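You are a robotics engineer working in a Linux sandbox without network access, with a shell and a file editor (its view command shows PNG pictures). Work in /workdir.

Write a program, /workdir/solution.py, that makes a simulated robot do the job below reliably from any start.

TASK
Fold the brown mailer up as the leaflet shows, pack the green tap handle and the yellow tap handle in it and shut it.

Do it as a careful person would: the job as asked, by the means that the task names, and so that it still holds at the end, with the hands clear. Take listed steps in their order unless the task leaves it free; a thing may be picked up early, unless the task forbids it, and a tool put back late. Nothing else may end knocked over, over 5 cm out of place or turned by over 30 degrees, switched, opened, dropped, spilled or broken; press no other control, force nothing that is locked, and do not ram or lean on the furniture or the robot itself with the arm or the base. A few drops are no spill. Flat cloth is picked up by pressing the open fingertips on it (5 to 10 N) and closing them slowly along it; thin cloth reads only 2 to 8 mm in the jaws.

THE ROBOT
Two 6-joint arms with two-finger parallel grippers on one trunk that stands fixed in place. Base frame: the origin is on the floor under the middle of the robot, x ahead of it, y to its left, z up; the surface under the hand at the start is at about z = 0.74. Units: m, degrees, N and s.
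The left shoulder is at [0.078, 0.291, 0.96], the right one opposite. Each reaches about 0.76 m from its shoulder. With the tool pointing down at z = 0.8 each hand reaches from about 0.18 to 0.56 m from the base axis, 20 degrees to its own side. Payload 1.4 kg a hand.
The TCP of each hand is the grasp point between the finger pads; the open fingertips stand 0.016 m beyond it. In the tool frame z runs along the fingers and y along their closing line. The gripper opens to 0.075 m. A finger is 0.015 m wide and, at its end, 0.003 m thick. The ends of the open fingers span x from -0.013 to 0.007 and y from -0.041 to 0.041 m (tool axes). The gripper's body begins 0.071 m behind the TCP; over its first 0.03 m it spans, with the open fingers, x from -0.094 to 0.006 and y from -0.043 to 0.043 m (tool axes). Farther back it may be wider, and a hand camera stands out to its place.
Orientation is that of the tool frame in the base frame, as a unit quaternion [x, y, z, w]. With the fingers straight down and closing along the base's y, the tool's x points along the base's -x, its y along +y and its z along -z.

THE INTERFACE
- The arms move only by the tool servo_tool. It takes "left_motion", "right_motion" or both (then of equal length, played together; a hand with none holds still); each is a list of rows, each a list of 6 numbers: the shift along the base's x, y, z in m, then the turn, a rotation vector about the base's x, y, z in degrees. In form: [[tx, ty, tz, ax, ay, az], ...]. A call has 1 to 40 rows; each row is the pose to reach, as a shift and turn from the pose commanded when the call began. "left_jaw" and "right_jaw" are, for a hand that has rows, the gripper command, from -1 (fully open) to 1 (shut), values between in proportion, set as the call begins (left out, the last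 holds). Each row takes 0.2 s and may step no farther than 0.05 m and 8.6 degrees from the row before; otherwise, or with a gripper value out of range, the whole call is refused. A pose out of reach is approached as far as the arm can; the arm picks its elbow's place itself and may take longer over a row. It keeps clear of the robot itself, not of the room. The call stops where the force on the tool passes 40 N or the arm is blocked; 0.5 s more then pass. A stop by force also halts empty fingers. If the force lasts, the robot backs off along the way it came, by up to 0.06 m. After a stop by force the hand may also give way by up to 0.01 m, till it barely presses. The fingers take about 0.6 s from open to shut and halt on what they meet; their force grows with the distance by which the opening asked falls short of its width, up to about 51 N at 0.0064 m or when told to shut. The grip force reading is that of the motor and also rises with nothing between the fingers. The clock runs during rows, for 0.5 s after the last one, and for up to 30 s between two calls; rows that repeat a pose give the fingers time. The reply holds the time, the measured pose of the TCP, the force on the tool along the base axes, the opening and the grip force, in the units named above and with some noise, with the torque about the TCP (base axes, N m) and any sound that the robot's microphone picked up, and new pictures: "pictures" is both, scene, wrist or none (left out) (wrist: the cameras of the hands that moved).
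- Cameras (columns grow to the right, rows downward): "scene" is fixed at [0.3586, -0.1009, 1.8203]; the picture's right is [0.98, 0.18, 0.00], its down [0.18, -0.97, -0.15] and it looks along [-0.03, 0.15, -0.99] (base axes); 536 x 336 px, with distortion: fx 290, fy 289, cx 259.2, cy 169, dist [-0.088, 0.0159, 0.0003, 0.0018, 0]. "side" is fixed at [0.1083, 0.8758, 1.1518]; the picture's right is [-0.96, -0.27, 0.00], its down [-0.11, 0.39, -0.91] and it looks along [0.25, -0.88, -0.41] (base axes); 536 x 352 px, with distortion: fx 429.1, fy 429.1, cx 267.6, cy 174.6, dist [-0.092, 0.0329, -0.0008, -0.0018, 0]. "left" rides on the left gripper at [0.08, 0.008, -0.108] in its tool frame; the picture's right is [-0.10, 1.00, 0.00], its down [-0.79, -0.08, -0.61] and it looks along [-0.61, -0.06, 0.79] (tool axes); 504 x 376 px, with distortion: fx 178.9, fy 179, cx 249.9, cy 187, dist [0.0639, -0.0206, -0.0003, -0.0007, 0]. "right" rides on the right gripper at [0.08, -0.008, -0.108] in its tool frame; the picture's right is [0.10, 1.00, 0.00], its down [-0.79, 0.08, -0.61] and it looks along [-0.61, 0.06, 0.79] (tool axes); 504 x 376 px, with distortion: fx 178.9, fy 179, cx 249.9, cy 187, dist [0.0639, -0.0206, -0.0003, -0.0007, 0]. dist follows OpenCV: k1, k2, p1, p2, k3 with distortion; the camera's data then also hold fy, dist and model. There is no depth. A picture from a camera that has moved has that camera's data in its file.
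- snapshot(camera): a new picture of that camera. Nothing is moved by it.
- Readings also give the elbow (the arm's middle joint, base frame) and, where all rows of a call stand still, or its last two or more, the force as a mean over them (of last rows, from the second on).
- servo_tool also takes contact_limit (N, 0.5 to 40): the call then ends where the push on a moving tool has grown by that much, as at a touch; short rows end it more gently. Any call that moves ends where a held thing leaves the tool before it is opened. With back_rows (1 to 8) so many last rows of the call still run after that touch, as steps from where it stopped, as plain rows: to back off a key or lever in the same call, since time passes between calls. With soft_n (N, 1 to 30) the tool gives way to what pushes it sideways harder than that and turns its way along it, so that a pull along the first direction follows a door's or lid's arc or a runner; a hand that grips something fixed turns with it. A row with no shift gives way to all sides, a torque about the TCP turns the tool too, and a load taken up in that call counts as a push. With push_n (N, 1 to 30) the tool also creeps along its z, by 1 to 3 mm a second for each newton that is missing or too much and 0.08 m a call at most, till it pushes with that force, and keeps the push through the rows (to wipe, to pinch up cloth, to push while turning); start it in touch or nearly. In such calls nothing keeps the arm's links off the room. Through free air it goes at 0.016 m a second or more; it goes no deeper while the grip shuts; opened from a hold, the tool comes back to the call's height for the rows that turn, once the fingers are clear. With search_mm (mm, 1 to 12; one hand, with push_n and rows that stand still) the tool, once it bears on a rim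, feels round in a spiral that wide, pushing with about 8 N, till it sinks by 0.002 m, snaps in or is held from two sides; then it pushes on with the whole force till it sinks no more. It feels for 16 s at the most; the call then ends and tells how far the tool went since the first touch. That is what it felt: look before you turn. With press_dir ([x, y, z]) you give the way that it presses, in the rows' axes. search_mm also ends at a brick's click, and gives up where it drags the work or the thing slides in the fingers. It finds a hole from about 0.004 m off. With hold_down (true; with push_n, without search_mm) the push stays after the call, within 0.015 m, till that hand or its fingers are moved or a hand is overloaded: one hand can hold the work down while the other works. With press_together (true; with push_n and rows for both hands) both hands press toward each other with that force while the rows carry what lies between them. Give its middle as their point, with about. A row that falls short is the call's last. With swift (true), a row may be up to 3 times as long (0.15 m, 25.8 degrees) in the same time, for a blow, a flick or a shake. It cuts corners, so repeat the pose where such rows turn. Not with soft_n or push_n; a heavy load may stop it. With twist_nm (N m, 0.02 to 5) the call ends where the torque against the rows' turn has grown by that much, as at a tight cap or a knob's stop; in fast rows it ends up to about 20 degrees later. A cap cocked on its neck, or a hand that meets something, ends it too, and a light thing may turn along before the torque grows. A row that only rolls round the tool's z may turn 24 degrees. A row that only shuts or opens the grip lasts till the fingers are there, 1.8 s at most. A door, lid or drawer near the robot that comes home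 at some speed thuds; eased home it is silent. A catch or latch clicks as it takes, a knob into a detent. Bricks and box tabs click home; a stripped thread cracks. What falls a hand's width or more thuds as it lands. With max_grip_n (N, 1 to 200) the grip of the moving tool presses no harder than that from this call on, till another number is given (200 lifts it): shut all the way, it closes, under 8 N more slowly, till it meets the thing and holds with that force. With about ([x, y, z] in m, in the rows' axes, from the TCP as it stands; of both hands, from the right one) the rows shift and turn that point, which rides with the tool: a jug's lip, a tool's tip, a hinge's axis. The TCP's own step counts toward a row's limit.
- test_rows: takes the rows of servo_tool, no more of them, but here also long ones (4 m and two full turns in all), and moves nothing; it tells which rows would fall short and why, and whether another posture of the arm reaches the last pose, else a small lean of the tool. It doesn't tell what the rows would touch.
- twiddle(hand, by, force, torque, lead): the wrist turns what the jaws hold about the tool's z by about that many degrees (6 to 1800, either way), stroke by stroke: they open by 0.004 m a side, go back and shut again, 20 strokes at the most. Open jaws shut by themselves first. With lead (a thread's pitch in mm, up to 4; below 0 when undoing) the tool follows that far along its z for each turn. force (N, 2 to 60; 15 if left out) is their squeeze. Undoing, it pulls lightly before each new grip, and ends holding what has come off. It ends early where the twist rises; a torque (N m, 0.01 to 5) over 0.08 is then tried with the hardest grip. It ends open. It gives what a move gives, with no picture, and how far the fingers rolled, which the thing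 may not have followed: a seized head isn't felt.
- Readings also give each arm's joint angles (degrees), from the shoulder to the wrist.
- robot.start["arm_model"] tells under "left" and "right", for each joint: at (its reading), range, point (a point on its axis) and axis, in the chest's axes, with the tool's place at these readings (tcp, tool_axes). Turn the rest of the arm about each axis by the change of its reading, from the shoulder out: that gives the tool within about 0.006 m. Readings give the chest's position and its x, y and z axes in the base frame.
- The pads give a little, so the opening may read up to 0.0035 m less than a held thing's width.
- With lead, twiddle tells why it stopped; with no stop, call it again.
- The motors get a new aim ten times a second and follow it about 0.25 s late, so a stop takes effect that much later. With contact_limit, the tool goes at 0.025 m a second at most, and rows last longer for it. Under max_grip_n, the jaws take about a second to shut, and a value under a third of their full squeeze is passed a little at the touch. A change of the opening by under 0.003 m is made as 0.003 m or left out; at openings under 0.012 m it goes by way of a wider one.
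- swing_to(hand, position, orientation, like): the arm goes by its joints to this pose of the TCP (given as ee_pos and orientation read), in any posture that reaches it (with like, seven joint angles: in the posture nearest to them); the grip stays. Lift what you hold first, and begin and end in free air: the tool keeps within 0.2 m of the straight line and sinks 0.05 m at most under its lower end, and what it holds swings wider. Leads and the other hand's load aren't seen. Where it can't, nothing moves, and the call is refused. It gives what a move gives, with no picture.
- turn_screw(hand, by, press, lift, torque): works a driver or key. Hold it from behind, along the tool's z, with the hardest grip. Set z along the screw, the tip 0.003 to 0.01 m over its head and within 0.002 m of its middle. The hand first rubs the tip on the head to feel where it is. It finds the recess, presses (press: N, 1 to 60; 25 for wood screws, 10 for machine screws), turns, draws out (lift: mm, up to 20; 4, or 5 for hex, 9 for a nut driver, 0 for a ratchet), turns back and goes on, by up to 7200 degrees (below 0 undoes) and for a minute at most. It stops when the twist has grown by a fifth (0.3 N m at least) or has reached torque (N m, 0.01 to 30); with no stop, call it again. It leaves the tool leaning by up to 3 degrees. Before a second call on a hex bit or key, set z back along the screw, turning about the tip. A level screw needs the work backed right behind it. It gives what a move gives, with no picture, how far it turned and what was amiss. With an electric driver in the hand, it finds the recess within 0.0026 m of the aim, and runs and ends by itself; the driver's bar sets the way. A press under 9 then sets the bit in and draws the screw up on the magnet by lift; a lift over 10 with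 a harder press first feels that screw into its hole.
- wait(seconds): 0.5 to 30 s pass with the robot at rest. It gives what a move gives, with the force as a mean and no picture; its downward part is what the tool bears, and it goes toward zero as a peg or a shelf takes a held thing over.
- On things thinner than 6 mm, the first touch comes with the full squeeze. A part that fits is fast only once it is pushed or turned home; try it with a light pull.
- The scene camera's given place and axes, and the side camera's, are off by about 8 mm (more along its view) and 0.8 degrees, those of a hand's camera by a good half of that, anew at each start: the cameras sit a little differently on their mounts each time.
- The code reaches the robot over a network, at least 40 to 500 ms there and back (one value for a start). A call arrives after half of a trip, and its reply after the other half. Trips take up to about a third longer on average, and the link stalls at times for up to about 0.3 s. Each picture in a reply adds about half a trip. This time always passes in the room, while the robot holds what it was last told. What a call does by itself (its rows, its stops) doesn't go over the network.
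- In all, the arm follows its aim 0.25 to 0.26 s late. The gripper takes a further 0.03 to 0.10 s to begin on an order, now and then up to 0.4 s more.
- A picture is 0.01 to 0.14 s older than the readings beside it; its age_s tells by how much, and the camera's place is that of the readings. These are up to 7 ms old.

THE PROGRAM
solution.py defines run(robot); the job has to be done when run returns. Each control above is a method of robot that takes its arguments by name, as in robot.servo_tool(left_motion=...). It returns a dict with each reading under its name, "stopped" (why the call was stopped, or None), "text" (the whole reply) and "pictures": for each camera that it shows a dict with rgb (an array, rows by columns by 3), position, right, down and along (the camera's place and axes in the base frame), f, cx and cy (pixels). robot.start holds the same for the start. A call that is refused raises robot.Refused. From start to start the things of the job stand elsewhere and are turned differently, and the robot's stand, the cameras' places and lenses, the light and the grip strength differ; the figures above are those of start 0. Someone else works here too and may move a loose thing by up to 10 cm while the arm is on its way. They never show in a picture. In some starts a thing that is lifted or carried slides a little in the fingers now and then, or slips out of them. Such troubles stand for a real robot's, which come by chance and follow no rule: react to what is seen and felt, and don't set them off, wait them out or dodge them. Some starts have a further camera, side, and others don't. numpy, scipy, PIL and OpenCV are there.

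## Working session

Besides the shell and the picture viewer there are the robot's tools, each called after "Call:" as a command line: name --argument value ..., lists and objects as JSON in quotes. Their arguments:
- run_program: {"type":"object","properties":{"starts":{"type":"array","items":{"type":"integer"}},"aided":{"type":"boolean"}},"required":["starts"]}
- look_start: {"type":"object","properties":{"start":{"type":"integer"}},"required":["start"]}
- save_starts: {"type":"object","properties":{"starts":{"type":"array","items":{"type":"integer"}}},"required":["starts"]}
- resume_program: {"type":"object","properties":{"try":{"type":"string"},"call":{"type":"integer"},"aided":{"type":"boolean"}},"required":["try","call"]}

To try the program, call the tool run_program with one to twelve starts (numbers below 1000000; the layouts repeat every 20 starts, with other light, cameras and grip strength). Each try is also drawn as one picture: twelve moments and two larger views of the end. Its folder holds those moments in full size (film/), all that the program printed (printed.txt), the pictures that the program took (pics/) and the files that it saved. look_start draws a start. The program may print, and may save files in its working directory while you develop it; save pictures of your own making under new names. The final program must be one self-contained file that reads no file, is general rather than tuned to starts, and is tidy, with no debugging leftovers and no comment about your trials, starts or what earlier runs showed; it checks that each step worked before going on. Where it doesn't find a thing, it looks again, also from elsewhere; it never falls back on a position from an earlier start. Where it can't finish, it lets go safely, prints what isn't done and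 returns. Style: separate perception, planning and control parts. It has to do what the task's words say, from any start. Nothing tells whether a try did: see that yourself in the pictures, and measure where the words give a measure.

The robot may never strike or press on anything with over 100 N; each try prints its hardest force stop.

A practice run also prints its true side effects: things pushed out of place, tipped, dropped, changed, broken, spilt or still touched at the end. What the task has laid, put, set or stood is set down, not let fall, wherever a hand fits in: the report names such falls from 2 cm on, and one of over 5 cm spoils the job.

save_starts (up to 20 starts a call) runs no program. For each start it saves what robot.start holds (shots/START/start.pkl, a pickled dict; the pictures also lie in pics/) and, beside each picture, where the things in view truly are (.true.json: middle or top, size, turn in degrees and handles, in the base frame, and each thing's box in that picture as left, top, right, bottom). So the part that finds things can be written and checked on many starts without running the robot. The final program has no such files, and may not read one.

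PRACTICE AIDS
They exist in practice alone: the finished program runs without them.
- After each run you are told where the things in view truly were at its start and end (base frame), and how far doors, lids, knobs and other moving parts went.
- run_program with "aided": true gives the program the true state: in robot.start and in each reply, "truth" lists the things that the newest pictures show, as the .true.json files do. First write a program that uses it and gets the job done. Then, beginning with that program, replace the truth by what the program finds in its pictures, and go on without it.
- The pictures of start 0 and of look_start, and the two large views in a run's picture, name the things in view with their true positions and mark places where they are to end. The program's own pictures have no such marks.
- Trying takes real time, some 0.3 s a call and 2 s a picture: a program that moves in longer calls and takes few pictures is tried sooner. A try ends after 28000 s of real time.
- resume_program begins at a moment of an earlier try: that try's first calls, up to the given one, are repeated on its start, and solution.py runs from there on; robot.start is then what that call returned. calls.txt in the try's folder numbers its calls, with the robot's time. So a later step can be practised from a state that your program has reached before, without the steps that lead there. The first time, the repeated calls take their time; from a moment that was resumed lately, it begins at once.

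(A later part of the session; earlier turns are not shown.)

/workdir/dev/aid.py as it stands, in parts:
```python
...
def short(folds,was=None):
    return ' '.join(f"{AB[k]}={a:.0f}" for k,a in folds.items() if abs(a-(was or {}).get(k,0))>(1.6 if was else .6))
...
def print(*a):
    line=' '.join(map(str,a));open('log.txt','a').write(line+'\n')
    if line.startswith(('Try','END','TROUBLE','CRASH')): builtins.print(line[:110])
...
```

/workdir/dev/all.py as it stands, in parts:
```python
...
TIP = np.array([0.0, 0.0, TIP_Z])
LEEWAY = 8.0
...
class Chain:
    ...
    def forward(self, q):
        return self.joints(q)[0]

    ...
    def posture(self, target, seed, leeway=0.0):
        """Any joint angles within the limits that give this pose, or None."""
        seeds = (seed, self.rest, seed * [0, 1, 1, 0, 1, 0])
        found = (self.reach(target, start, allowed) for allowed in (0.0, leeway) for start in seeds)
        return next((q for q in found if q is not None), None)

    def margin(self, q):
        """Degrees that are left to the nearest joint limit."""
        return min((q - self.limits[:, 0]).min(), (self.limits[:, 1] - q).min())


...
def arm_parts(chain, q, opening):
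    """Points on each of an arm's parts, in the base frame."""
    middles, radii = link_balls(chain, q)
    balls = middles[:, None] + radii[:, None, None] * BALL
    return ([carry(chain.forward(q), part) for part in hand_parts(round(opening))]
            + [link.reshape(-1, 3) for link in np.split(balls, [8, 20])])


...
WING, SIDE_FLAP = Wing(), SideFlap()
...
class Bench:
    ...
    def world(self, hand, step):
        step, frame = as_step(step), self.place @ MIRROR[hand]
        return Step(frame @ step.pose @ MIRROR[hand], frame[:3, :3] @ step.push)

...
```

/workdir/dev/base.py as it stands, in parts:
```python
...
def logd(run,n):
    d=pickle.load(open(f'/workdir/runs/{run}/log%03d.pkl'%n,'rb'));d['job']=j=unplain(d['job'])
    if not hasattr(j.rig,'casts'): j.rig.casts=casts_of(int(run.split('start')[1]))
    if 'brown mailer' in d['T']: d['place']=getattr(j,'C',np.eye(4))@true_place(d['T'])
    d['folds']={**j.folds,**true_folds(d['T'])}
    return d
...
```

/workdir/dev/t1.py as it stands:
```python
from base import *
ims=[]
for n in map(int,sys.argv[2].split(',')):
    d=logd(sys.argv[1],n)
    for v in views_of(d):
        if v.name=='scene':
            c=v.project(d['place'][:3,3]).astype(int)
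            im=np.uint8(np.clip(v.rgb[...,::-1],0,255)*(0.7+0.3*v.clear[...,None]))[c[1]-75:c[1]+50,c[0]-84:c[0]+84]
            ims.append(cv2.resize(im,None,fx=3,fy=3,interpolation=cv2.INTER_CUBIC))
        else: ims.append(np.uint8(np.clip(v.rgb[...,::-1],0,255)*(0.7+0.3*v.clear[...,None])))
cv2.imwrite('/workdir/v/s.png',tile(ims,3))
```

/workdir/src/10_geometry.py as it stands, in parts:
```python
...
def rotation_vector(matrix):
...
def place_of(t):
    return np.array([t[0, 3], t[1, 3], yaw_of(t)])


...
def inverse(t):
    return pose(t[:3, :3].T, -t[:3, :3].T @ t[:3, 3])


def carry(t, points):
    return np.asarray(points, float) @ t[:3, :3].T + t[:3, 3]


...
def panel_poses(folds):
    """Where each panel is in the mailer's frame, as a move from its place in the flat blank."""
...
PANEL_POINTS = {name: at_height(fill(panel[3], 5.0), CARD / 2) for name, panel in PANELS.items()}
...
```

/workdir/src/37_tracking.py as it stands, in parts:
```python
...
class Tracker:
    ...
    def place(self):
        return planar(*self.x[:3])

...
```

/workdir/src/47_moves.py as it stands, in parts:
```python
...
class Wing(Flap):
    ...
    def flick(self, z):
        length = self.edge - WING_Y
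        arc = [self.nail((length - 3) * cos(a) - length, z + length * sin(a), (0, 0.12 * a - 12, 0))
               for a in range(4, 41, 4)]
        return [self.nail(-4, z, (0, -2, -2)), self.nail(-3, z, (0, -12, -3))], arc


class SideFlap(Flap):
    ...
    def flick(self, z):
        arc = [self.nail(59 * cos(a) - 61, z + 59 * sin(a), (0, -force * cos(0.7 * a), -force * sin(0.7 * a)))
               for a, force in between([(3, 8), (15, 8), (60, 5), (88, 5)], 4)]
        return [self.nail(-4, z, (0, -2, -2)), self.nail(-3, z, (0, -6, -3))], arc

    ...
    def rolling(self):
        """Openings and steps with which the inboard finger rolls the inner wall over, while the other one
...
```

View /workdir/v/s.png

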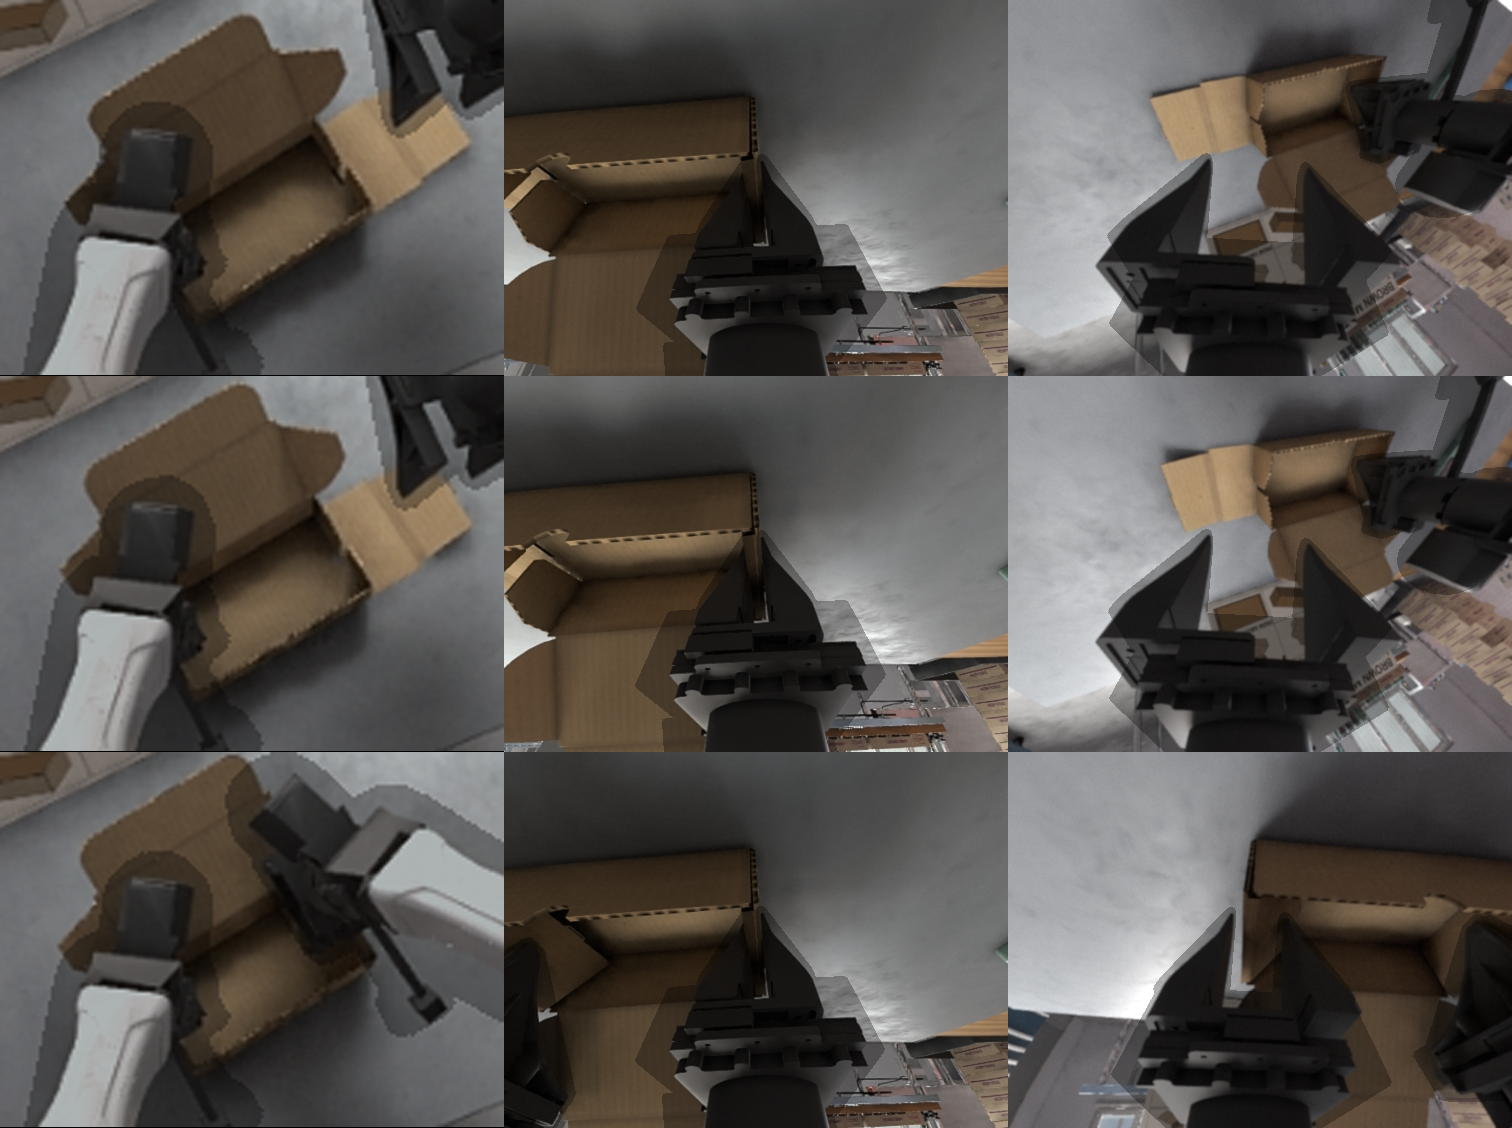

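```bash
cd /workdir; for s in 1 3 9 12 14 16; do echo start $s; sed -n '/== 8/,/== 9/p' runs/077_start$s/log.txt | sed 's/\[ */[/g; s/  */ /g' | awk '/^ c[0-9]* r/ {sub(/l:.*r:/,""); print} /^[0-9]* roll_first/ {print} /Try/ {print}' | head -10|cut -c1-90; sed -n '/== 8/,/== 10/p' runs/077_start$s/log.txt | grep -o '[LR][ti]=[0-9]*\|Try.*\|== 9\|[LR]w=[0-9]*' | tr '\n' ' ' | cut -c1-420; echo; done
```

```text
start 1
30 roll_first_side c440 [435.9, -18.5, 4.4] d[1, 0, 0] Lo=32
 c444 r [-0. 0. 0.] [1 78 73]m[2 0 3]p[0 0 0]
 c450 r [-0. 0. 0.] [1 79 61]m[2 1 4]p[0 0 -10]
 c453 r [0. 1. 0.] B=69 Rbe=91 [0 77 59]m[3 -1 4]p[0 0 -15]
 c456 r [0. 1. 0.] B=77 F=72 [-1 76 57]m[3 -2 3]p[0 0 -15]
 c459 r [0. 1. 0.] B=84 F=77 [-2 77 54]m[3 -1 2]p[0 0 -15]
 c462 r [-0. 0. -1.] B=89 F=82 [-2 77 51]m[2 -1 2]p[0 0 -15]
 c465 r [-1. 0. -1.] F=85 [-3 77 48]m[3 -1 2]p[0 0 -15]
31 roll_first_side c468 [434.9, -18.5, 3.4] d[-1, 0, -1] 
Lt=23 Lt=33 Lt=46 Li=8 Lt=51 Lt=63 Lt=81 Lt=95 Lt=97 Li=21 Li=35 Li=47 Li=54 Lt=91 Li=71 Lt=69 Li=111 Lt=78 Li=102 == 9 Rw=23 Rt=26 Rt=29 Rt=44 Ri=6 Rt=51 Ri=9 Rt=62 Rt=79 Rt=97 Ri=21 Ri=36 Ri=48 Ri=52 Ri=62 Rt=69 Ri=111 Rt=82 Ri=98 

start 3
35 roll_first_side c465 [448.8, -3.9, 9.7] d[1, 0, 0] Lo=34
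 c469 r [0. 0. 0.] [-2 78 71]m[3 0 5]p[0 0 0]
 c475 r [0. 0. 0.] Rbe=90 [-2 79 59]m[2 1 5]p[0 0 -10]
 c478 r [0. 0. 0.] B=76 [-5 78 56]m[5 1 6]p[0 0 -15]
 c481 r [0. 0. 0.] B=83 F=74 [-6 77 55]m[6 0 5]p[0 0 -15]
 c484 r [-1. 0. 0.] B=86 F=80 [-6 77 52]m[6 0 5]p[0 0 -15]
 c487 r [-1. 0. 0.] B=89 F=87 [-6 77 48]m[6 1 4]p[0 0 -15]
 c490 r [-1. 0. 0.] F=90 [-7 77 46]m[7 1 4]p[0 0 -15]
36 roll_first_side c493 [447.8, -3.9, 9.7] d[-1, 0, 0] 
Lt=28 Lt=32 Lt=47 Li=6 Lt=52 Lt=62 Li=10 Lt=78 Lt=98 Li=21 Li=32 Li=45 Li=53 Lt=96 Li=64 Lt=69 Li=111 Lt=83 Li=98 == 9 Rw=37 Rt=17 Rt=26 Ri=5 Rt=38 Ri=11 Rt=47 Rt=61 Rt=80 Rt=95 Ri=12 Rw=42 Rt=94 Ri=20 Rw=50 Rt=91 Ri=30 Rw=56 Rt=98 Ri=44 Ri=52 Rw=61 Ri=54 Ri=52 Try 1 to roll the right wall in: the tab of the right wall does not click home. Lt=85 Li=96 Rt=95 Ri=47 Rw=59 Rt=58 Ri=31 Rw=37 Rt=73 Ri=35 Rt=75 Ri=40 Rw=40 

start 9
35 roll_first_side c497 [440.0, -4.9, 3.9] d[0, 0, 0] Lo=32
 c501 r [-0. 0. 0.] [3 78 71]m[4 0 6]p[0 0 0]
 c507 r [-0. 0. 0.] Rbe=88 [6 78 62]m[1 0 3]p[0 0 -10]
 c510 r [-0. 0. 0.] B=50 F=70 [9 78 60]m[-4 -1 4]p[0 0 -15]
 c513 r [-0. 0. 0.] B=70 Rbe=93 [-2 76 59]m[5 -2 2]p[0 0 -15]
 c516 r [-0. 0. 0.] B=79 F=77 [-3 75 56]m[4 -2 1]p[0 0 -15]
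 c519 r [-0. 0. 0.] B=86 F=85 [-3 75 52]m[3 -3 1]p[0 0 -15]
 c522 r [-0. 0. 0.] B=88 F=88 [-3 76 50]m[3 -2 1]p[0 0 -15]
36 roll_first_side c525 [440.0, -4.9, 3.9] d[0, 0, 0] 
Lt=23 Li=1 Lt=32 Li=3 Lt=45 Li=8 Lt=50 Lt=63 Lt=82 Lt=98 Li=24 Li=35 Li=47 Li=57 Lt=89 Li=75 Lt=68 Li=112 Lt=81 Li=99 == 9 Rt=29 Rt=32 Rt=45 Ri=5 Rt=54 Ri=7 Rt=62 Ri=10 Rt=82 Rt=99 Ri=20 Ri=32 Ri=45 Ri=55 Rt=92 Ri=70 Rt=69 Ri=111 Rt=84 Ri=96 

start 12
38 roll_first_side c526 [453.9, 2.4, 11.3] d[0, 0, 0] Lo=35
 c530 r [0. 0. 0.] [-2 78 72]m[6 1 4]p[0 0 0]
 c536 r [0. 0. 0.] Rbe=92 [2 78 61]m[2 0 4]p[0 0 -10]
 c539 r [0. 0. 0.] B=73 F=70 Rbe=94 [-3 76 58]m[6 -1 4]p[0 0 -15]
 c542 r [0. 0. 0.] B=80 F=76 [-4 76 56]m[6 -1 4]p[0 0 -15]
 c545 r [0. 0. 0.] B=83 F=82 [-4 75 54]m[5 -2 3]p[0 0 -15]
 c548 r [0. 0. 0.] B=86 F=88 [-4 76 50]m[4 -1 3]p[0 0 -15]
 c551 r [0. 0. 0.] F=92 [-4 76 48]m[5 -1 3]p[0 0 -15]
39 roll_first_side c554 [453.9, 2.4, 11.3] d[0, 0, 0] 
Lt=28 Lt=31 Lt=48 Li=6 Lt=54 Li=8 Lt=64 Li=10 Lt=68 Li=21 Lt=75 Li=33 Lt=94 Lt=98 Li=37 Li=49 Li=57 Lt=76 Li=90 Lt=70 Li=111 Lt=76 Li=104 Lt=81 Li=99 == 9 Try 1 to roll the right wall in: the right fingers did not get hold of a side wall. Lt=81 Li=99 Try 2 to roll the right wall in: the right fingers did not get hold of a side wall. Lt=81 Li=99 Try 3 to roll the right wall in: the right fingers did not get hold of a 

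start 14
32 roll_first_side c448 [438.6, -5.1, 2.9] d[0, 0, 0] Lo=33
 c452 r [-0. 0. -0.] [-2 78 71]m[3 0 6]p[0 0 0]
 c458 r [1. -0. -0.] [-2 79 60]m[3 2 5]p[0 0 -10]
 c461 r [1. 1. -0.] B=72 F=75 [-2 79 57]m[3 1 6]p[0 0 -15]
 c464 r [1. 1. -0.] B=76 F=81 [-4 78 55]m[5 0 5]p[0 0 -15]
 c467 r [1. 1. -0.] B=80 F=87 [-5 77 53]m[5 0 4]p[0 0 -15]
 c470 r [0. 1. -0.] B=84 F=93 [-5 78 49]m[5 0 3]p[0 0 -15]
 c473 r [0. 1. -0.] [-5 79 47]m[5 1 3]p[0 0 -15]
33 roll_first_side c476 [438.6, -4.1, 2.9] d[0, 1, 0] 
Lt=25 Lt=31 Lt=46 Li=7 Lt=51 Li=9 Lt=65 Lt=70 Li=20 Lt=75 Li=18 Lt=87 Li=49 Li=59 Li=64 Lt=76 Li=91 Lt=69 Li=111 Lt=75 Li=105 == 9 Ri=2 Rt=26 Rt=28 Rt=34 Ri=5 Rt=46 Ri=8 Rt=52 Ri=11 Rt=61 Ri=12 Rt=82 Rt=95 Rt=98 Ri=26 Ri=37 Ri=46 Ri=54 Rt=93 Ri=69 Rt=70 Ri=110 Rt=84 Ri=96 

start 16
34 roll_first_side c484 [433.0, -10.3, 5.6] d[0, 0, 0] Lo=35
 c488 r [0. -0. -0.] [-1 78 71]m[4 0 5]p[0 0 0]
 c494 r [0. -0. -0.] Rbe=91 [-2 78 61]m[5 1 3]p[0 0 -10]
 c497 r [0. -0. -0.] B=72 [-4 77 59]m[6 0 4]p[0 0 -15]
 c500 r [0. -0. -0.] B=78 F=76 [-4 76 57]m[5 -2 3]p[0 0 -15]
 c503 r [0. -0. -0.] B=81 F=83 [-4 77 54]m[4 -1 2]p[0 0 -15]
 c506 r [-1. 0. -0.] B=84 F=89 [-5 77 51]m[5 -1 2]p[0 0 -15]
 c509 r [-1. 0. -0.] B=86 F=91 [-5 77 49]m[5 0 2]p[0 0 -15]
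35 roll_first_side c512 [432.0, -10.3, 5.6] d[-1, 0, 0] 
Lt=30 Lt=34 Lt=48 Li=5 Lt=55 Li=7 Lt=63 Li=9 Lt=79 Lt=96 Lt=98 Li=22 Li=34 Li=46 Li=54 Lt=94 Li=67 Lt=69 Li=111 Lt=77 Li=103 Lt=80 Li=101 == 9 Rt=30 Rt=34 Rt=38 Rt=52 Ri=6 Rt=60 Ri=8 Rt=70 Ri=10 Rt=87 Rt=99 Ri=24 Ri=35 Ri=46 Ri=55 Rt=88 Ri=75 Rt=70 Ri=110 Rt=83 Ri=97 
```

```bash
cd /workdir/dev; cat > t9.py <<'EOF'
from base import *
for run,n in(('077_start3',37),('077_start7',42),('077_start12',40),('077_start16',36)):
    d=logd(run,n);j=d['job'];j.place=d['place'];F=d['folds'];print(run,d['by'],place_of(j.place),short(F));arm=j.rig.arms['right'];print(' offsets',arm.nominal.rest-arm.chain.rest)
    P=panel_poses(F);tree=cKDTree(np.vstack([carry(j.place@P[k],PANEL_POINTS[k]) for k in('right wing','lid')]))
    bite,arc=SIDE_FLAP.flick(0);steps=arc[::5]+[arc[-1]]+[s for o,s in SIDE_FLAP.rolling()][5::2];q=arm.q
    for st in steps:
        w=j.world('right',st);q=arm.chain.posture(w.pose,q,LEEWAY);parts=arm_parts(arm.chain,q,60)
        print('  ',carry(st.pose,TIP).round(),q.round(),'m%.0f'%arm.chain.margin(q),'turn',rotation_vector(arm.chain.forward(q)@inverse(w.pose)).round(),[int(tree.query(p)[0].min()) for p in parts])
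EOF
python3 t9.py; sed -n '/== 9/,$p' ../runs/077_start12/log.txt | cut -c1-130 | head -12
```

```text
== 9 roll the right wall in call 633 t 1098
40 roll_second_side c637 [452.0, -0.7, 12.3] d[-2, -3, 1] Rbe=88 Rfe=83
41 raise_side c651 [452.0, -0.7, 12.3] d[0, 0, 0] 
  (no truth for right top)
  pinch a side wall 0.0
Try 1 to roll the right wall in: the right fingers did not get hold of a side wall.
  at ['roll_second_side:1946', 'raise_side:1879', 'scoop:1789', 'pinch:2151', 'pinch:1608']
  state B=88 F=91 Lbe=90 Lfe=90 Lo=90 Lt=81 Li=99 Rbe=88 Rfe=83
43 take_stock c678 [452.0, -0.7, 12.3] d[0, 0, 0] 
  pinch the side wall 8.6
44 roll_second_side c688 [454.0, -0.6, 12.3] d[2, 0, 0] 
45 raise_side c702 [454.0, -0.6, 12.3] d[0, 0, 0] Traceback (most recent call last):
  File "/workdir/dev/t9.py", line 3, in <module>
    d=logd(run,n);j=d['job'];j.place=d['place'];F=d['folds'];print(run,d['by'],place_of(j.place),short(F));arm=j.rig.arms['right'];print(' offsets',arm.nominal.rest-arm.chain.rest)
                                                                                                 ^^^^^
NameError: name 'short' is not defined
```

```bash
cd /workdir/dev; sed -i 's/,short(F))/,{AB[k]:round(a) for k,a in F.items() if k in("lid","back","right wing")})/' t9.py; python3 t9.py;  python3 t1.py 077_start12 41,42
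```

```text
077_start3 roll_second_side [446.76  -4.83   9.72] {'B': 90, 'lid': -33, 'Rw': 19}
 offsets [-2.5   0.04  0.95  1.35 -2.76  2.1 ]
   [-21. 191.   8.] [14. 45. 91. 33. 86.  0.] m55 turn [ 0. -0. -0.] [9, 91, 17, 56, 106, 168, 368, 131, 61]
   [-21. 188.  24.] [14. 43. 90. 36. 86.  0.] m52 turn [ 0. -0. -0.] [3, 85, 14, 59, 109, 170, 377, 143, 71]
   [-21. 179.  41.] [15. 41. 89. 39. 86.  2.] m49 turn [ 0. -0. -0.] [11, 75, 13, 61, 112, 171, 384, 155, 80]
   [-21. 165.  54.] [17. 40. 88. 41. 87.  3.] m47 turn [ 0. -0. -0.] [15, 63, 19, 61, 115, 173, 389, 164, 86]
   [-21. 148.  62.] [20. 40. 87. 42. 87.  6.] m46 turn [ 0. -0. -0.] [23, 48, 22, 61, 117, 174, 391, 169, 88]
   [-21. 134.  64.] [21. 40. 86. 43. 87.  8.] m45 turn [ 0. -0. -0.] [28, 35, 23, 60, 117, 174, 390, 170, 89]
   [-6. 82. 59.] [24. 41. 88. 33. 78. 11.] m55 turn [ 0. -0. -0.] [31, 5, 6, 50, 103, 157, 386, 159, 83]
   [-6. 83. 45.] [29. 44. 84. 37. 91. 14.] m51 turn [ 0. -0. -0.] [22, 2, 8, 55, 106, 157, 374, 154, 71]
   [-7. 88. 32.] [30. 46. 83. 37. 96. 15.] m51 turn [-0. -0. -0.] [14, 1, 4, 51, 102, 154, 365, 144, 58]
   [-7. 96. 22.] [29. 47. 84. 35. 96. 14.] m53 turn [ 0. -0. -0.] [8, 1, 2, 43, 95, 151, 362, 135, 49]
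077_start7 roll_second_side [434.7   -9.32   4.22] {'B': 88, 'lid': -33, 'Rw': 18}
 offsets [-1.08  0.26  0.03 -0.51 -2.6  -3.84]
   [-21. 191.   8.] [ 12.  39. 103.  29.  87.  11.] m59 turn [ 0. -0. -0.] [9, 90, 18, 58, 109, 171, 378, 136, 58]
   [-21. 188.  24.] [ 13.  37. 102.  32.  87.  12.] m56 turn [ 0. -0. -0.] [4, 85, 15, 62, 112, 173, 385, 148, 69]
   [-21. 179.  41.] [ 14.  35. 101.  35.  87.  13.] m53 turn [ 0. -0. -0.] [15, 76, 17, 64, 116, 174, 392, 159, 79]
   [-21. 165.  54.] [16. 34. 99. 38. 87. 15.] m50 turn [ 0. -0. -0.] [19, 63, 23, 65, 119, 176, 395, 168, 86]
   [-21. 148.  62.] [18. 34. 98. 39. 88. 17.] m49 turn [ 0. -0. -0.] [27, 49, 26, 65, 121, 177, 395, 173, 90]
   [-21. 134.  64.] [20. 34. 96. 40. 88. 19.] m48 turn [ 0. -0. -0.] [32, 37, 27, 64, 121, 177, 394, 174, 91]
   [-6. 82. 59.] [23. 35. 98. 30. 79. 23.] m58 turn [ 0. -0. -0.] [35, 9, 11, 54, 106, 160, 390, 162, 87]
   [-6. 83. 45.] [28. 39. 93. 35. 93. 26.] m53 turn [ 0. -0. -0.] [25, 4, 11, 59, 109, 160, 377, 156, 75]
   [-7. 88. 32.] [29. 42. 91. 36. 97. 27.] m52 turn [-0. -0. -0.] [17, 1, 8, 54, 105, 157, 368, 146, 62]
   [-7. 96. 22.] [28. 42. 93. 34. 97. 26.] m54 turn [ 0. -0. -0.] [11, 1, 2, 47, 98, 154, 365, 137, 52]
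077_start12 roll_second_side [452.02  -0.69  12.3 ] {'B': 88, 'lid': -34, 'Rw': 15}
 offsets [ 0.94  0.3  -0.18 -0.84  0.16  2.25]
   [-21. 191.   8.] [11. 48. 87. 38. 83. -2.] m50 turn [ 0. -0. -0.] [9, 89, 18, 60, 113, 174, 374, 138, 66]
   [-21. 188.  24.] [11. 46. 86. 41. 83. -2.] m47 turn [ 0. -0. -0.] [8, 84, 17, 64, 116, 176, 382, 150, 76]
   [-21. 179.  41.] [12. 44. 85. 43. 83. -1.] m45 turn [ 0. -0. -0.] [19, 76, 22, 68, 119, 178, 389, 162, 85]
   [-21. 165.  54.] [14. 43. 84. 46. 83.  1.] m42 turn [ 0. -0. -0.] [24, 64, 28, 69, 123, 179, 394, 171, 91]
   [-21. 148.  62.] [16. 43. 83. 47. 84.  3.] m41 turn [ 0. -0. -0.] [31, 50, 31, 70, 125, 181, 396, 176, 93]
   [-21. 134.  64.] [18. 43. 82. 47. 84.  5.] m41 turn [ 0. -0. -0.] [36, 39, 32, 69, 125, 181, 395, 177, 94]
   [-6. 82. 59.] [20. 43. 84. 38. 74.  9.] m50 turn [ 0. -0. -0.] [37, 13, 14, 59, 110, 163, 392, 167, 88]
   [-6. 83. 45.] [25. 46. 81. 41. 88. 12.] m47 turn [ 0. -0. -0.] [27, 9, 16, 62, 113, 162, 382, 162, 75]
   [-7. 88. 32.] [27. 48. 80. 41. 93. 13.] m47 turn [-0. -0. -0.] [18, 5, 12, 58, 109, 159, 374, 153, 63]
   [-7. 96. 22.] [26. 48. 81. 39. 93. 12.] m49 turn [ 0. -0. -0.] [13, 3, 5, 50, 101, 156, 371, 143, 54]
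077_start16 roll_second_side [431.04 -10.25   5.61] {'B': 88, 'lid': -35, 'Rw': 18}
 offsets [-0.8  -0.38  1.07  0.42 -1.26 -3.22]
   [-21. 191.   8.] [ 12.  40. 102.  29.  85.   9.] m59 turn [ 0. -0. -0.] [10, 90, 19, 59, 111, 173, 380, 138, 60]
   [-21. 188.  24.] [ 12.  38. 101.  31.  85.  10.] m57 turn [ 0. -0. -0.] [6, 85, 16, 63, 114, 175, 388, 150, 71]
   [-21. 179.  41.] [ 14.  36. 100.  34.  85.  11.] m54 turn [ 0. -0. -0.] [17, 76, 20, 67, 118, 176, 394, 162, 81]
   [-21. 165.  54.] [16. 35. 98. 37. 86. 13.] m51 turn [ 0. -0. -0.] [22, 64, 27, 68, 121, 178, 397, 170, 87]
   [-21. 148.  62.] [18. 34. 97. 39. 86. 15.] m49 turn [ 0. -0. -0.] [30, 50, 30, 68, 123, 179, 397, 175, 91]
   [-21. 134.  64.] [20. 35. 95. 39. 86. 17.] m49 turn [ 0. -0. -0.] [36, 39, 30, 67, 123, 179, 396, 176, 93]
   [-6. 82. 59.] [22. 36. 97. 29. 77. 21.] m59 turn [ 0. -0. -0.] [39, 12, 13, 58, 108, 162, 393, 164, 90]
   [-6. 83. 45.] [28. 40. 92. 34. 91. 24.] m54 turn [ 0. -0. -0.] [28, 7, 14, 62, 111, 161, 381, 158, 78]
   [-7. 88. 32.] [29. 42. 91. 35. 96. 25.] m53 turn [-0. -0. -0.] [19, 4, 11, 57, 107, 158, 372, 149, 65]
   [-7. 96. 22.] [28. 43. 92. 33. 96. 24.] m55 turn [ 0. -0. -0.] [13, 2, 4, 49, 99, 155, 369, 140, 55]
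```

View /workdir/v/s.png

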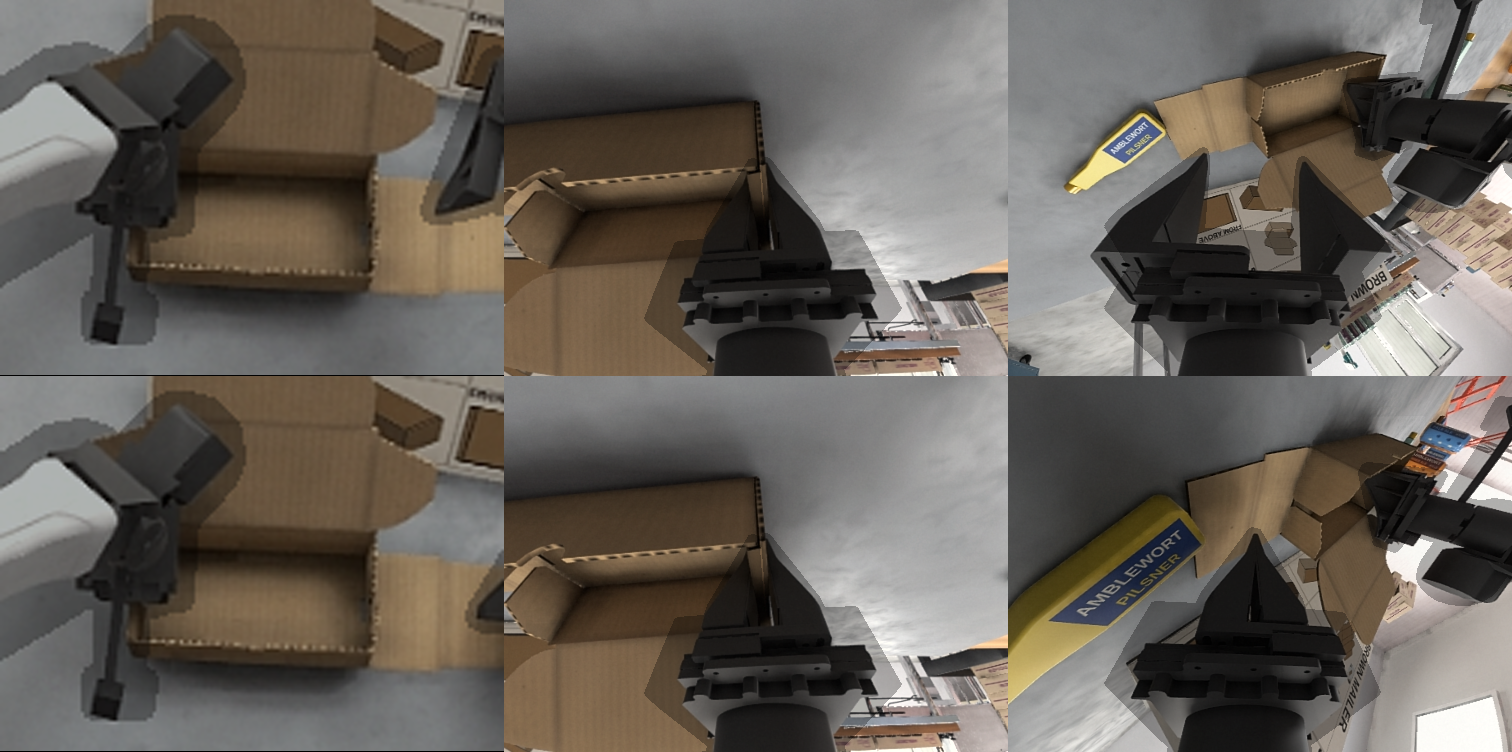

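```bash
cd /workdir; for s in 9 14 16 1; do echo start $s; sed -n '/== 12/,/== 13/p' runs/077_start$s/log.txt | sed 's/\[ */[/g; s/  */ /g' | grep -v "^ at" | cut -c1-130; done
```

```text
start 9
== 12 fold the wings call 798 t 1412
 pinch a folded wing 6.2
51 fold_wing c828 [382.8, 8.1, -2.1] d[0, 0, 0] Lw=96
52 fold_wings c835 [385.8, 8.2, -2.1] d[3, 0, 0] tuck=47
 pinch the near wall 2.6
53 fold_wings c850 [386.0, -5.8, 2.9] d[1, 2, 0] 
 pinch a folded wing 0.0
Try 1 to fold the wings: the right fingers did not get hold of a folded wing.
 state F=90 lid=5 Lbe=90 Lfe=90 Lo=90 Lt=82 Li=98 Lw=96 Rbe=90 Rt=84 Ri=95 Rw=32
55 take_stock c891 [382.0, -7.9, -1.1] d[-4, -2, -4] tuck=39 Rw=32
56 fold_wings c894 [382.0, -7.9, -1.1] d[0, 0, 0] 
 pinch the near wall 2.6
57 fold_wings c907 [386.0, -6.8, 2.9] d[1, 1, 0] lid=4
 pinch a folded wing 6.1
58 fold_wing c939 [386.0, -7.8, 2.9] d[0, -1, 0] lid=-2 Rw=96
== 13 shut the lid call 948 t 1659
start 14
== 12 fold the wings call 781 t 1281
 pinch a folded wing 0.0
Try 1 to fold the wings: the left fingers did not get hold of a folded wing.
 state F=91 lid=5 Lbe=90 Lo=90 Lt=80 Li=100 Lw=23 Rbe=90 Rfe=90 Ro=90 Rt=84 Ri=95
49 take_stock c822 [380.6, 3.1, 1.9] d[-1, -4, 4] tuck=40 Lw=23
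50 fold_wings c825 [380.6, 3.1, 1.9] d[0, 0, 0] 
 pinch the near wall 2.7
51 fold_wings c839 [381.6, 10.1, -2.1] d[-3, 2, 1] lid=1
 pinch a folded wing 6.0
52 fold_wing c871 [381.6, 9.1, -2.1] d[0, -1, 0] lid=-2 Lw=96
53 fold_wings c878 [389.6, 9.0, -3.1] d[8, 0, -1] 
 pinch the near wall 2.4
54 fold_wings c893 [387.6, -7.0, 2.9] d[3, 1, 0] 
 pinch a folded wing 0.0
Try 2 to fold the wings: the right fingers did not get hold of a folded wing.
 state F=90 lid=5 Lbe=90 Lfe=90 Lo=90 Lt=79 Li=100 Lw=95 Rbe=90 Rt=84 Ri=95 Rw=30
56 take_stock c934 [376.6, -5.9, -2.1] d[-11, 1, -5] Rw=30
57 fold_wings c938 [376.6, -5.9, -2.1] d[0, 0, 0] 
 pinch the near wall 2.7
58 fold_wings c952 [384.6, -6.9, 2.9] d[0, 1, 0] lid=4
 pinch a folded wing 6.0
59 fold_wing c984 [385.6, -6.0, 2.9] d[1, 1, 0] lid=-3 Rw=95
== 13 shut the lid call 993 t 1626
start 16
== 12 fold the wings call 801 t 1570
 pinch a folded wing 5.9
50 fold_wing c833 [388.2, 11.0, -2.4] d[0, 1, 0] lid=-5 Lw=98
51 fold_wings c840 [393.2, 11.0, -3.4] d[5, 0, -1] 
 pinch the near wall 2.3
52 fold_wings c854 [384.1, -6.9, 2.6] d[-1, 1, 0] 
 pinch a folded wing 0.0
Try 1 to fold the wings: the right fingers did not get hold of a folded wing.
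 state F=90 lid=5 Lbe=90 Lfe=90 Lo=90 Lt=81 Li=98 Lw=98 Rbe=90 Rt=83 Ri=96 Rw=26
54 take_stock c895 [377.1, -6.9, -1.4] d[-7, 0, -4] lid=5 tuck=39 Rw=26
55 fold_wings c898 [377.1, -6.9, -1.4] d[0, 0, 0] 
 pinch the near wall 2.3
56 fold_wings c911 [384.1, -7.9, 2.6] d[-1, 0, 0] 
 pinch a folded wing 6.2
57 fold_wing c943 [386.1, -7.9, 3.6] d[2, 0, 1] lid=-4 Rw=78
Try 2 to fold the wings: the crease of the right wing stands at 78 degrees.
 state B=89 F=90 lid=-4 Lbe=89 Lfe=90 Lo=90 Lt=81 Li=98 Lw=96 Rt=83 Ri=96 Rw=78
59 take_stock c956 [386.1, -7.9, 3.6] d[0, 0, 0] 
60 fold_wings c959 [386.1, -7.9, 3.6] d[0, 0, 0] 
 pinch the near wall 2.3
61 fold_wings c973 [386.1, -7.9, 3.6] d[1, 0, 1] 
 pinch a folded wing 6.6
62 fold_wing c1005 [387.1, -8.0, 3.6] d[1, 0, 0] Rw=102
== 13 shut the lid call 1014 t 1961
start 1
== 12 fold the wings call 737 t 1368
 pinch a folded wing 5.9
46 fold_wing c769 [383.7, 9.9, -2.6] d[0, 0, 0] lid=-4 Lw=97
47 fold_wings c776 [384.7, 9.9, -2.6] d[1, 0, 0] tuck=44
 pinch the near wall 2.5
48 fold_wings c791 [391.2, -7.3, 3.4] d[6, 1, 0] 
 pinch a folded wing 6.2
49 fold_wing c823 [391.2, -7.3, 3.4] d[0, 0, 0] lid=-7 Rw=97
== 13 shut the lid call 832 t 1535
```

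```bash
cd /workdir; for s in 7 9 14 16 1; do echo start $s; sed -n '/== 13/,/Try 1/p' runs/077_start$s/log.txt | sed 's/\[ */[/g; s/  */ /g' | sed 's/l:\[[^r]*r:/ /' | cut -c1-110; done
```

```text
start 7
== 13 shut the lid call 953 t 1539
60 shut_lid c957 [363.8, -0.4, 0.2] d[2, 0, 0] 
 c961 l [0. 0. 0.]  [30 170 176]m[0 0 -1]p[0 0 0]
 c967 l [0. 0. 0.]  [30 170 176]m[0 0 -1]p[0 0 0]
61 shut_lid c970 [363.8, -0.4, 0.2] d[0, 0, 0] 
 c974 r [0. 0. 0.]  [66 -18 209]m[0 -1 0]p[0 0 0]
 c986 r [0. 0. 0.] lid=41 tuck=63  [-28 -18 136]m[-1 0 -2]p[-1 0 -1]
 c1006 r [0. 0. 0.] lid=63 tuck=113  [-26 -17 85]m[1 0 0]p[4 0 -4]
 c1009 l [1. -0. 0.]  [-26 -17 85]m[1 0 0]p[4 0 -4]
 c1012 r [1. -0. 0.] tuck=106  [-29 -18 83]m[0 -1 0]p[0 0 -4]
 c1015 r [1. -0. 0.]  [-30 -19 83]m[-4 -1 -2]p[0 0 -4]
 c1018 r [1. -0. 0.]  [-30 -19 84]m[-10 -2 -5]p[0 0 -4]
 c1021 r [1. -0. 0.] lid=71 tuck=103  [-36 -19 76]m[-9 -1 -4]p[0 0 -5]
 c1024 r [-0. -1. 0.] lid=91 tuck=88  [-42 -17 56]m[-5 0 4]p[0 0 -9]
62 shut_lid c1031 [363.8, -1.4, 0.2] d[0, -1, 0] 
END t 1634.8
start 9
== 13 shut the lid call 948 t 1659
59 shut_lid c952 [361.9, -0.2, 0.9] d[0, 0, 1] 
 c956 l [0. 0. -0.]  [29 171 175]m[0 1 0]p[0 0 0]
 c962 l [0. 0. -0.]  [29 171 175]m[0 1 0]p[0 0 0]
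60 shut_lid c965 [361.9, -0.2, 0.9] d[0, 0, 0] 
 c969 r [0. 0. -0.]  [55 -17 205]m[2 0 2]p[0 0 0]
 c980 r [-1. 0. -0.] lid=30 tuck=50  [-28 -19 144]m[-1 -2 -10]p[0 0 -3]
 c1001 r [19. 7. -4.] lid=71 tuck=58  [-33 -24 84]m[9 -6 1]p[6 -1 -5]
 c1004 l [24. 7. -4.] lid=67 tuck=61  [-30 -24 86]m[5 -7 -2]p[6 -1 -5]
 c1007 r [24. 7. -4.] tuck=56  [-34 -25 85]m[5 -8 -2]p[0 0 -4]
 c1010 r [24. 7. -4.] lid=73 tuck=39  [-40 -25 81]m[6 -8 0]p[0 0 -4]
 c1013 r [22. 6. -3.] lid=78 tuck=23  [-47 -24 76]m[8 -6 3]p[0 0 -4]
 c1016 r [14. 5. -0.] lid=86 tuck=39  [-48 -15 65]m[3 2 6]p[0 0 -5]
 c1019 r [14. 5. -0.] tuck=37  [-49 -15 64]m[2 3 -4]p[0 0 -9]
61 shut_lid c1026 [371.8, 4.9, 1.9] d[10, 5, 1] lid=52 tuck=43
Try 1 to shut the lid: the crease of the lid stands at 52 degrees.
start 14
== 13 shut the lid call 993 t 1626
60 shut_lid c997 [361.6, 0.1, -0.1] d[0, 0, 0] 
 c1001 l [0. 0. -0.]  [32 169 174]m[0 -1 1]p[0 0 0]
 c1007 l [-1. 0. 1.]  [31 169 173]m[1 -1 2]p[0 0 0]
61 shut_lid c1010 [360.6, 0.1, 0.9] d[-1, 0, 1] 
 c1014 r [0. 0. -0.]  [54 -18 203]m[4 -1 5]p[0 0 0]
 c1025 r [0. 0. -0.] lid=31 tuck=51  [-26 -20 144]m[-2 -3 -11]p[-1 0 -3]
 c1045 r [1. 5. -0.] lid=51 tuck=111  [-20 -21 88]m[-4 -4 -3]p[-1 -2 -2]
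 c1048 l [1. 5. -0.]  [-20 -21 88]m[-4 -4 -3]p[-1 -2 -2]
 c1051 r [1. 14. -1.] lid=46 tuck=116  [-17 -32 93]m[-12 -14 -10]p[0 0 -4]
 c1054 r [-1. 17. -2.] lid=42 tuck=119  [-14 -34 96]m[-20 -17 -14]p[0 0 -4]
 c1057 r [-6. 20. -2.] lid=34 tuck=113  [-12 -37 97]m[-27 -20 -18]p[0 0 -4]
 c1060 r [-11. 21. -2.]  [-15 -37 90]m[-30 -20 -18]p[0 0 -5]
 c1063 r [-11. 21. -2.] lid=39 tuck=124  [-10 -37 76]m[-36 -20 -16]p[0 0 -9]
62 shut_lid c1070 [378.5, -34.9, -3.1] d[18, -35, -4] B=90 lid=21 tuck=58
Try 1 to shut the lid: the crease of the lid stands at 21 degrees.
start 16
== 13 shut the lid call 1014 t 1961
63 shut_lid c1018 [363.1, 0.2, 0.6] d[1, 0, 1] 
 c1022 l [0. -0. -0.]  [28 170 176]m[1 -1 -1]p[0 0 0]
 c1028 l [0. -0. -0.]  [27 170 175]m[1 -1 0]p[0 0 0]
64 shut_lid c1031 [363.1, 0.2, 0.6] d[0, 0, 0] 
 c1035 r [0. -0. -0.]  [58 -18 201]m[3 -1 7]p[0 0 0]
 c1044 r [0. -0. -0.] lid=27 tuck=77  [-30 -18 147]m[2 -1 -13]p[0 0 -2]
 c1065 r [23. 6. 5.] lid=81 tuck=75  [-30 -19 84]m[6 -2 1]p[6 0 -2]
 c1068 l [36. 7. 4.] lid=70  [-29 -20 84]m[4 -2 1]p[6 0 -2]
 c1071 r [30. 1. 11.] B=91 lid=82 tuck=64  [-47 -8 63]m[18 9 19]p[0 0 -4]
 c1074 r [27. 1. 12.] lid=84  [-54 -6 62]m[19 11 19]p[0 0 -4]
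 c1077 r [26. 1. 12.] tuck=60  [-58 -6 61]m[19 11 17]p[0 0 -4]
 c1080 r [26. 1. 12.]  [-64 -6 57]m[19 12 15]p[0 0 -5]
 c1083 r [26. 2. 12.]  [-66 -6 56]m[19 12 5]p[0 0 -9]
65 shut_lid c1090 [373.2, 6.1, 8.6] d[10, 6, 8] lid=52 tuck=53
Try 1 to shut the lid: the crease of the lid stands at 52 degrees.
start 1
== 13 shut the lid call 832 t 1535
50 shut_lid c836 [360.5, 0.6, -0.6] d[-2, 1, -1] 
 c840 l [0. 0. -0.]  [36 170 178]m[-1 0 -3]p[0 0 0]
 c846 l [-1. 0. -0.]  [36 170 178]m[-1 0 -3]p[0 0 0]
51 shut_lid c849 [359.5, 0.6, -0.6] d[-1, 0, 0] 
 c853 r [0. 1. -0.] tuck=48  [62 -15 211]m[4 2 -2]p[0 0 0]
 c865 r [1. 1. -0.] lid=22 tuck=90  [-28 -18 145]m[-1 0 -12]p[0 1 -3]
 c886 r [21. -4. 8.] lid=77 tuck=84  [-48 -3 68]m[23 14 17]p[6 1 -4]
 c889 l [30. 1. 5.] lid=73  [-37 -13 74]m[13 5 10]p[6 1 -4]
 c892 r [31. 1. 5.] lid=74 tuck=76  [-43 -12 70]m[14 5 13]p[0 0 -4]
 c895 r [31. 0. 6.] lid=76 tuck=72  [-49 -11 68]m[15 6 14]p[0 0 -4]
 c898 r [30. -1. 7.] lid=79 tuck=69  [-55 -9 65]m[15 8 14]p[0 0 -4]
 c901 r [29. -2. 8.] lid=84 tuck=67  [-59 -8 58]m[14 9 13]p[0 0 -5]
 c904 r [28. -1. 9.] tuck=69  [-68 -3 44]m[22 14 16]p[0 0 -9]
52 shut_lid c911 [370.5, 0.3, 8.4] d[11, 0, 9] lid=49 tuck=54
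Try 1 to shut the lid: the crease of the lid stands at 49 degrees.
```

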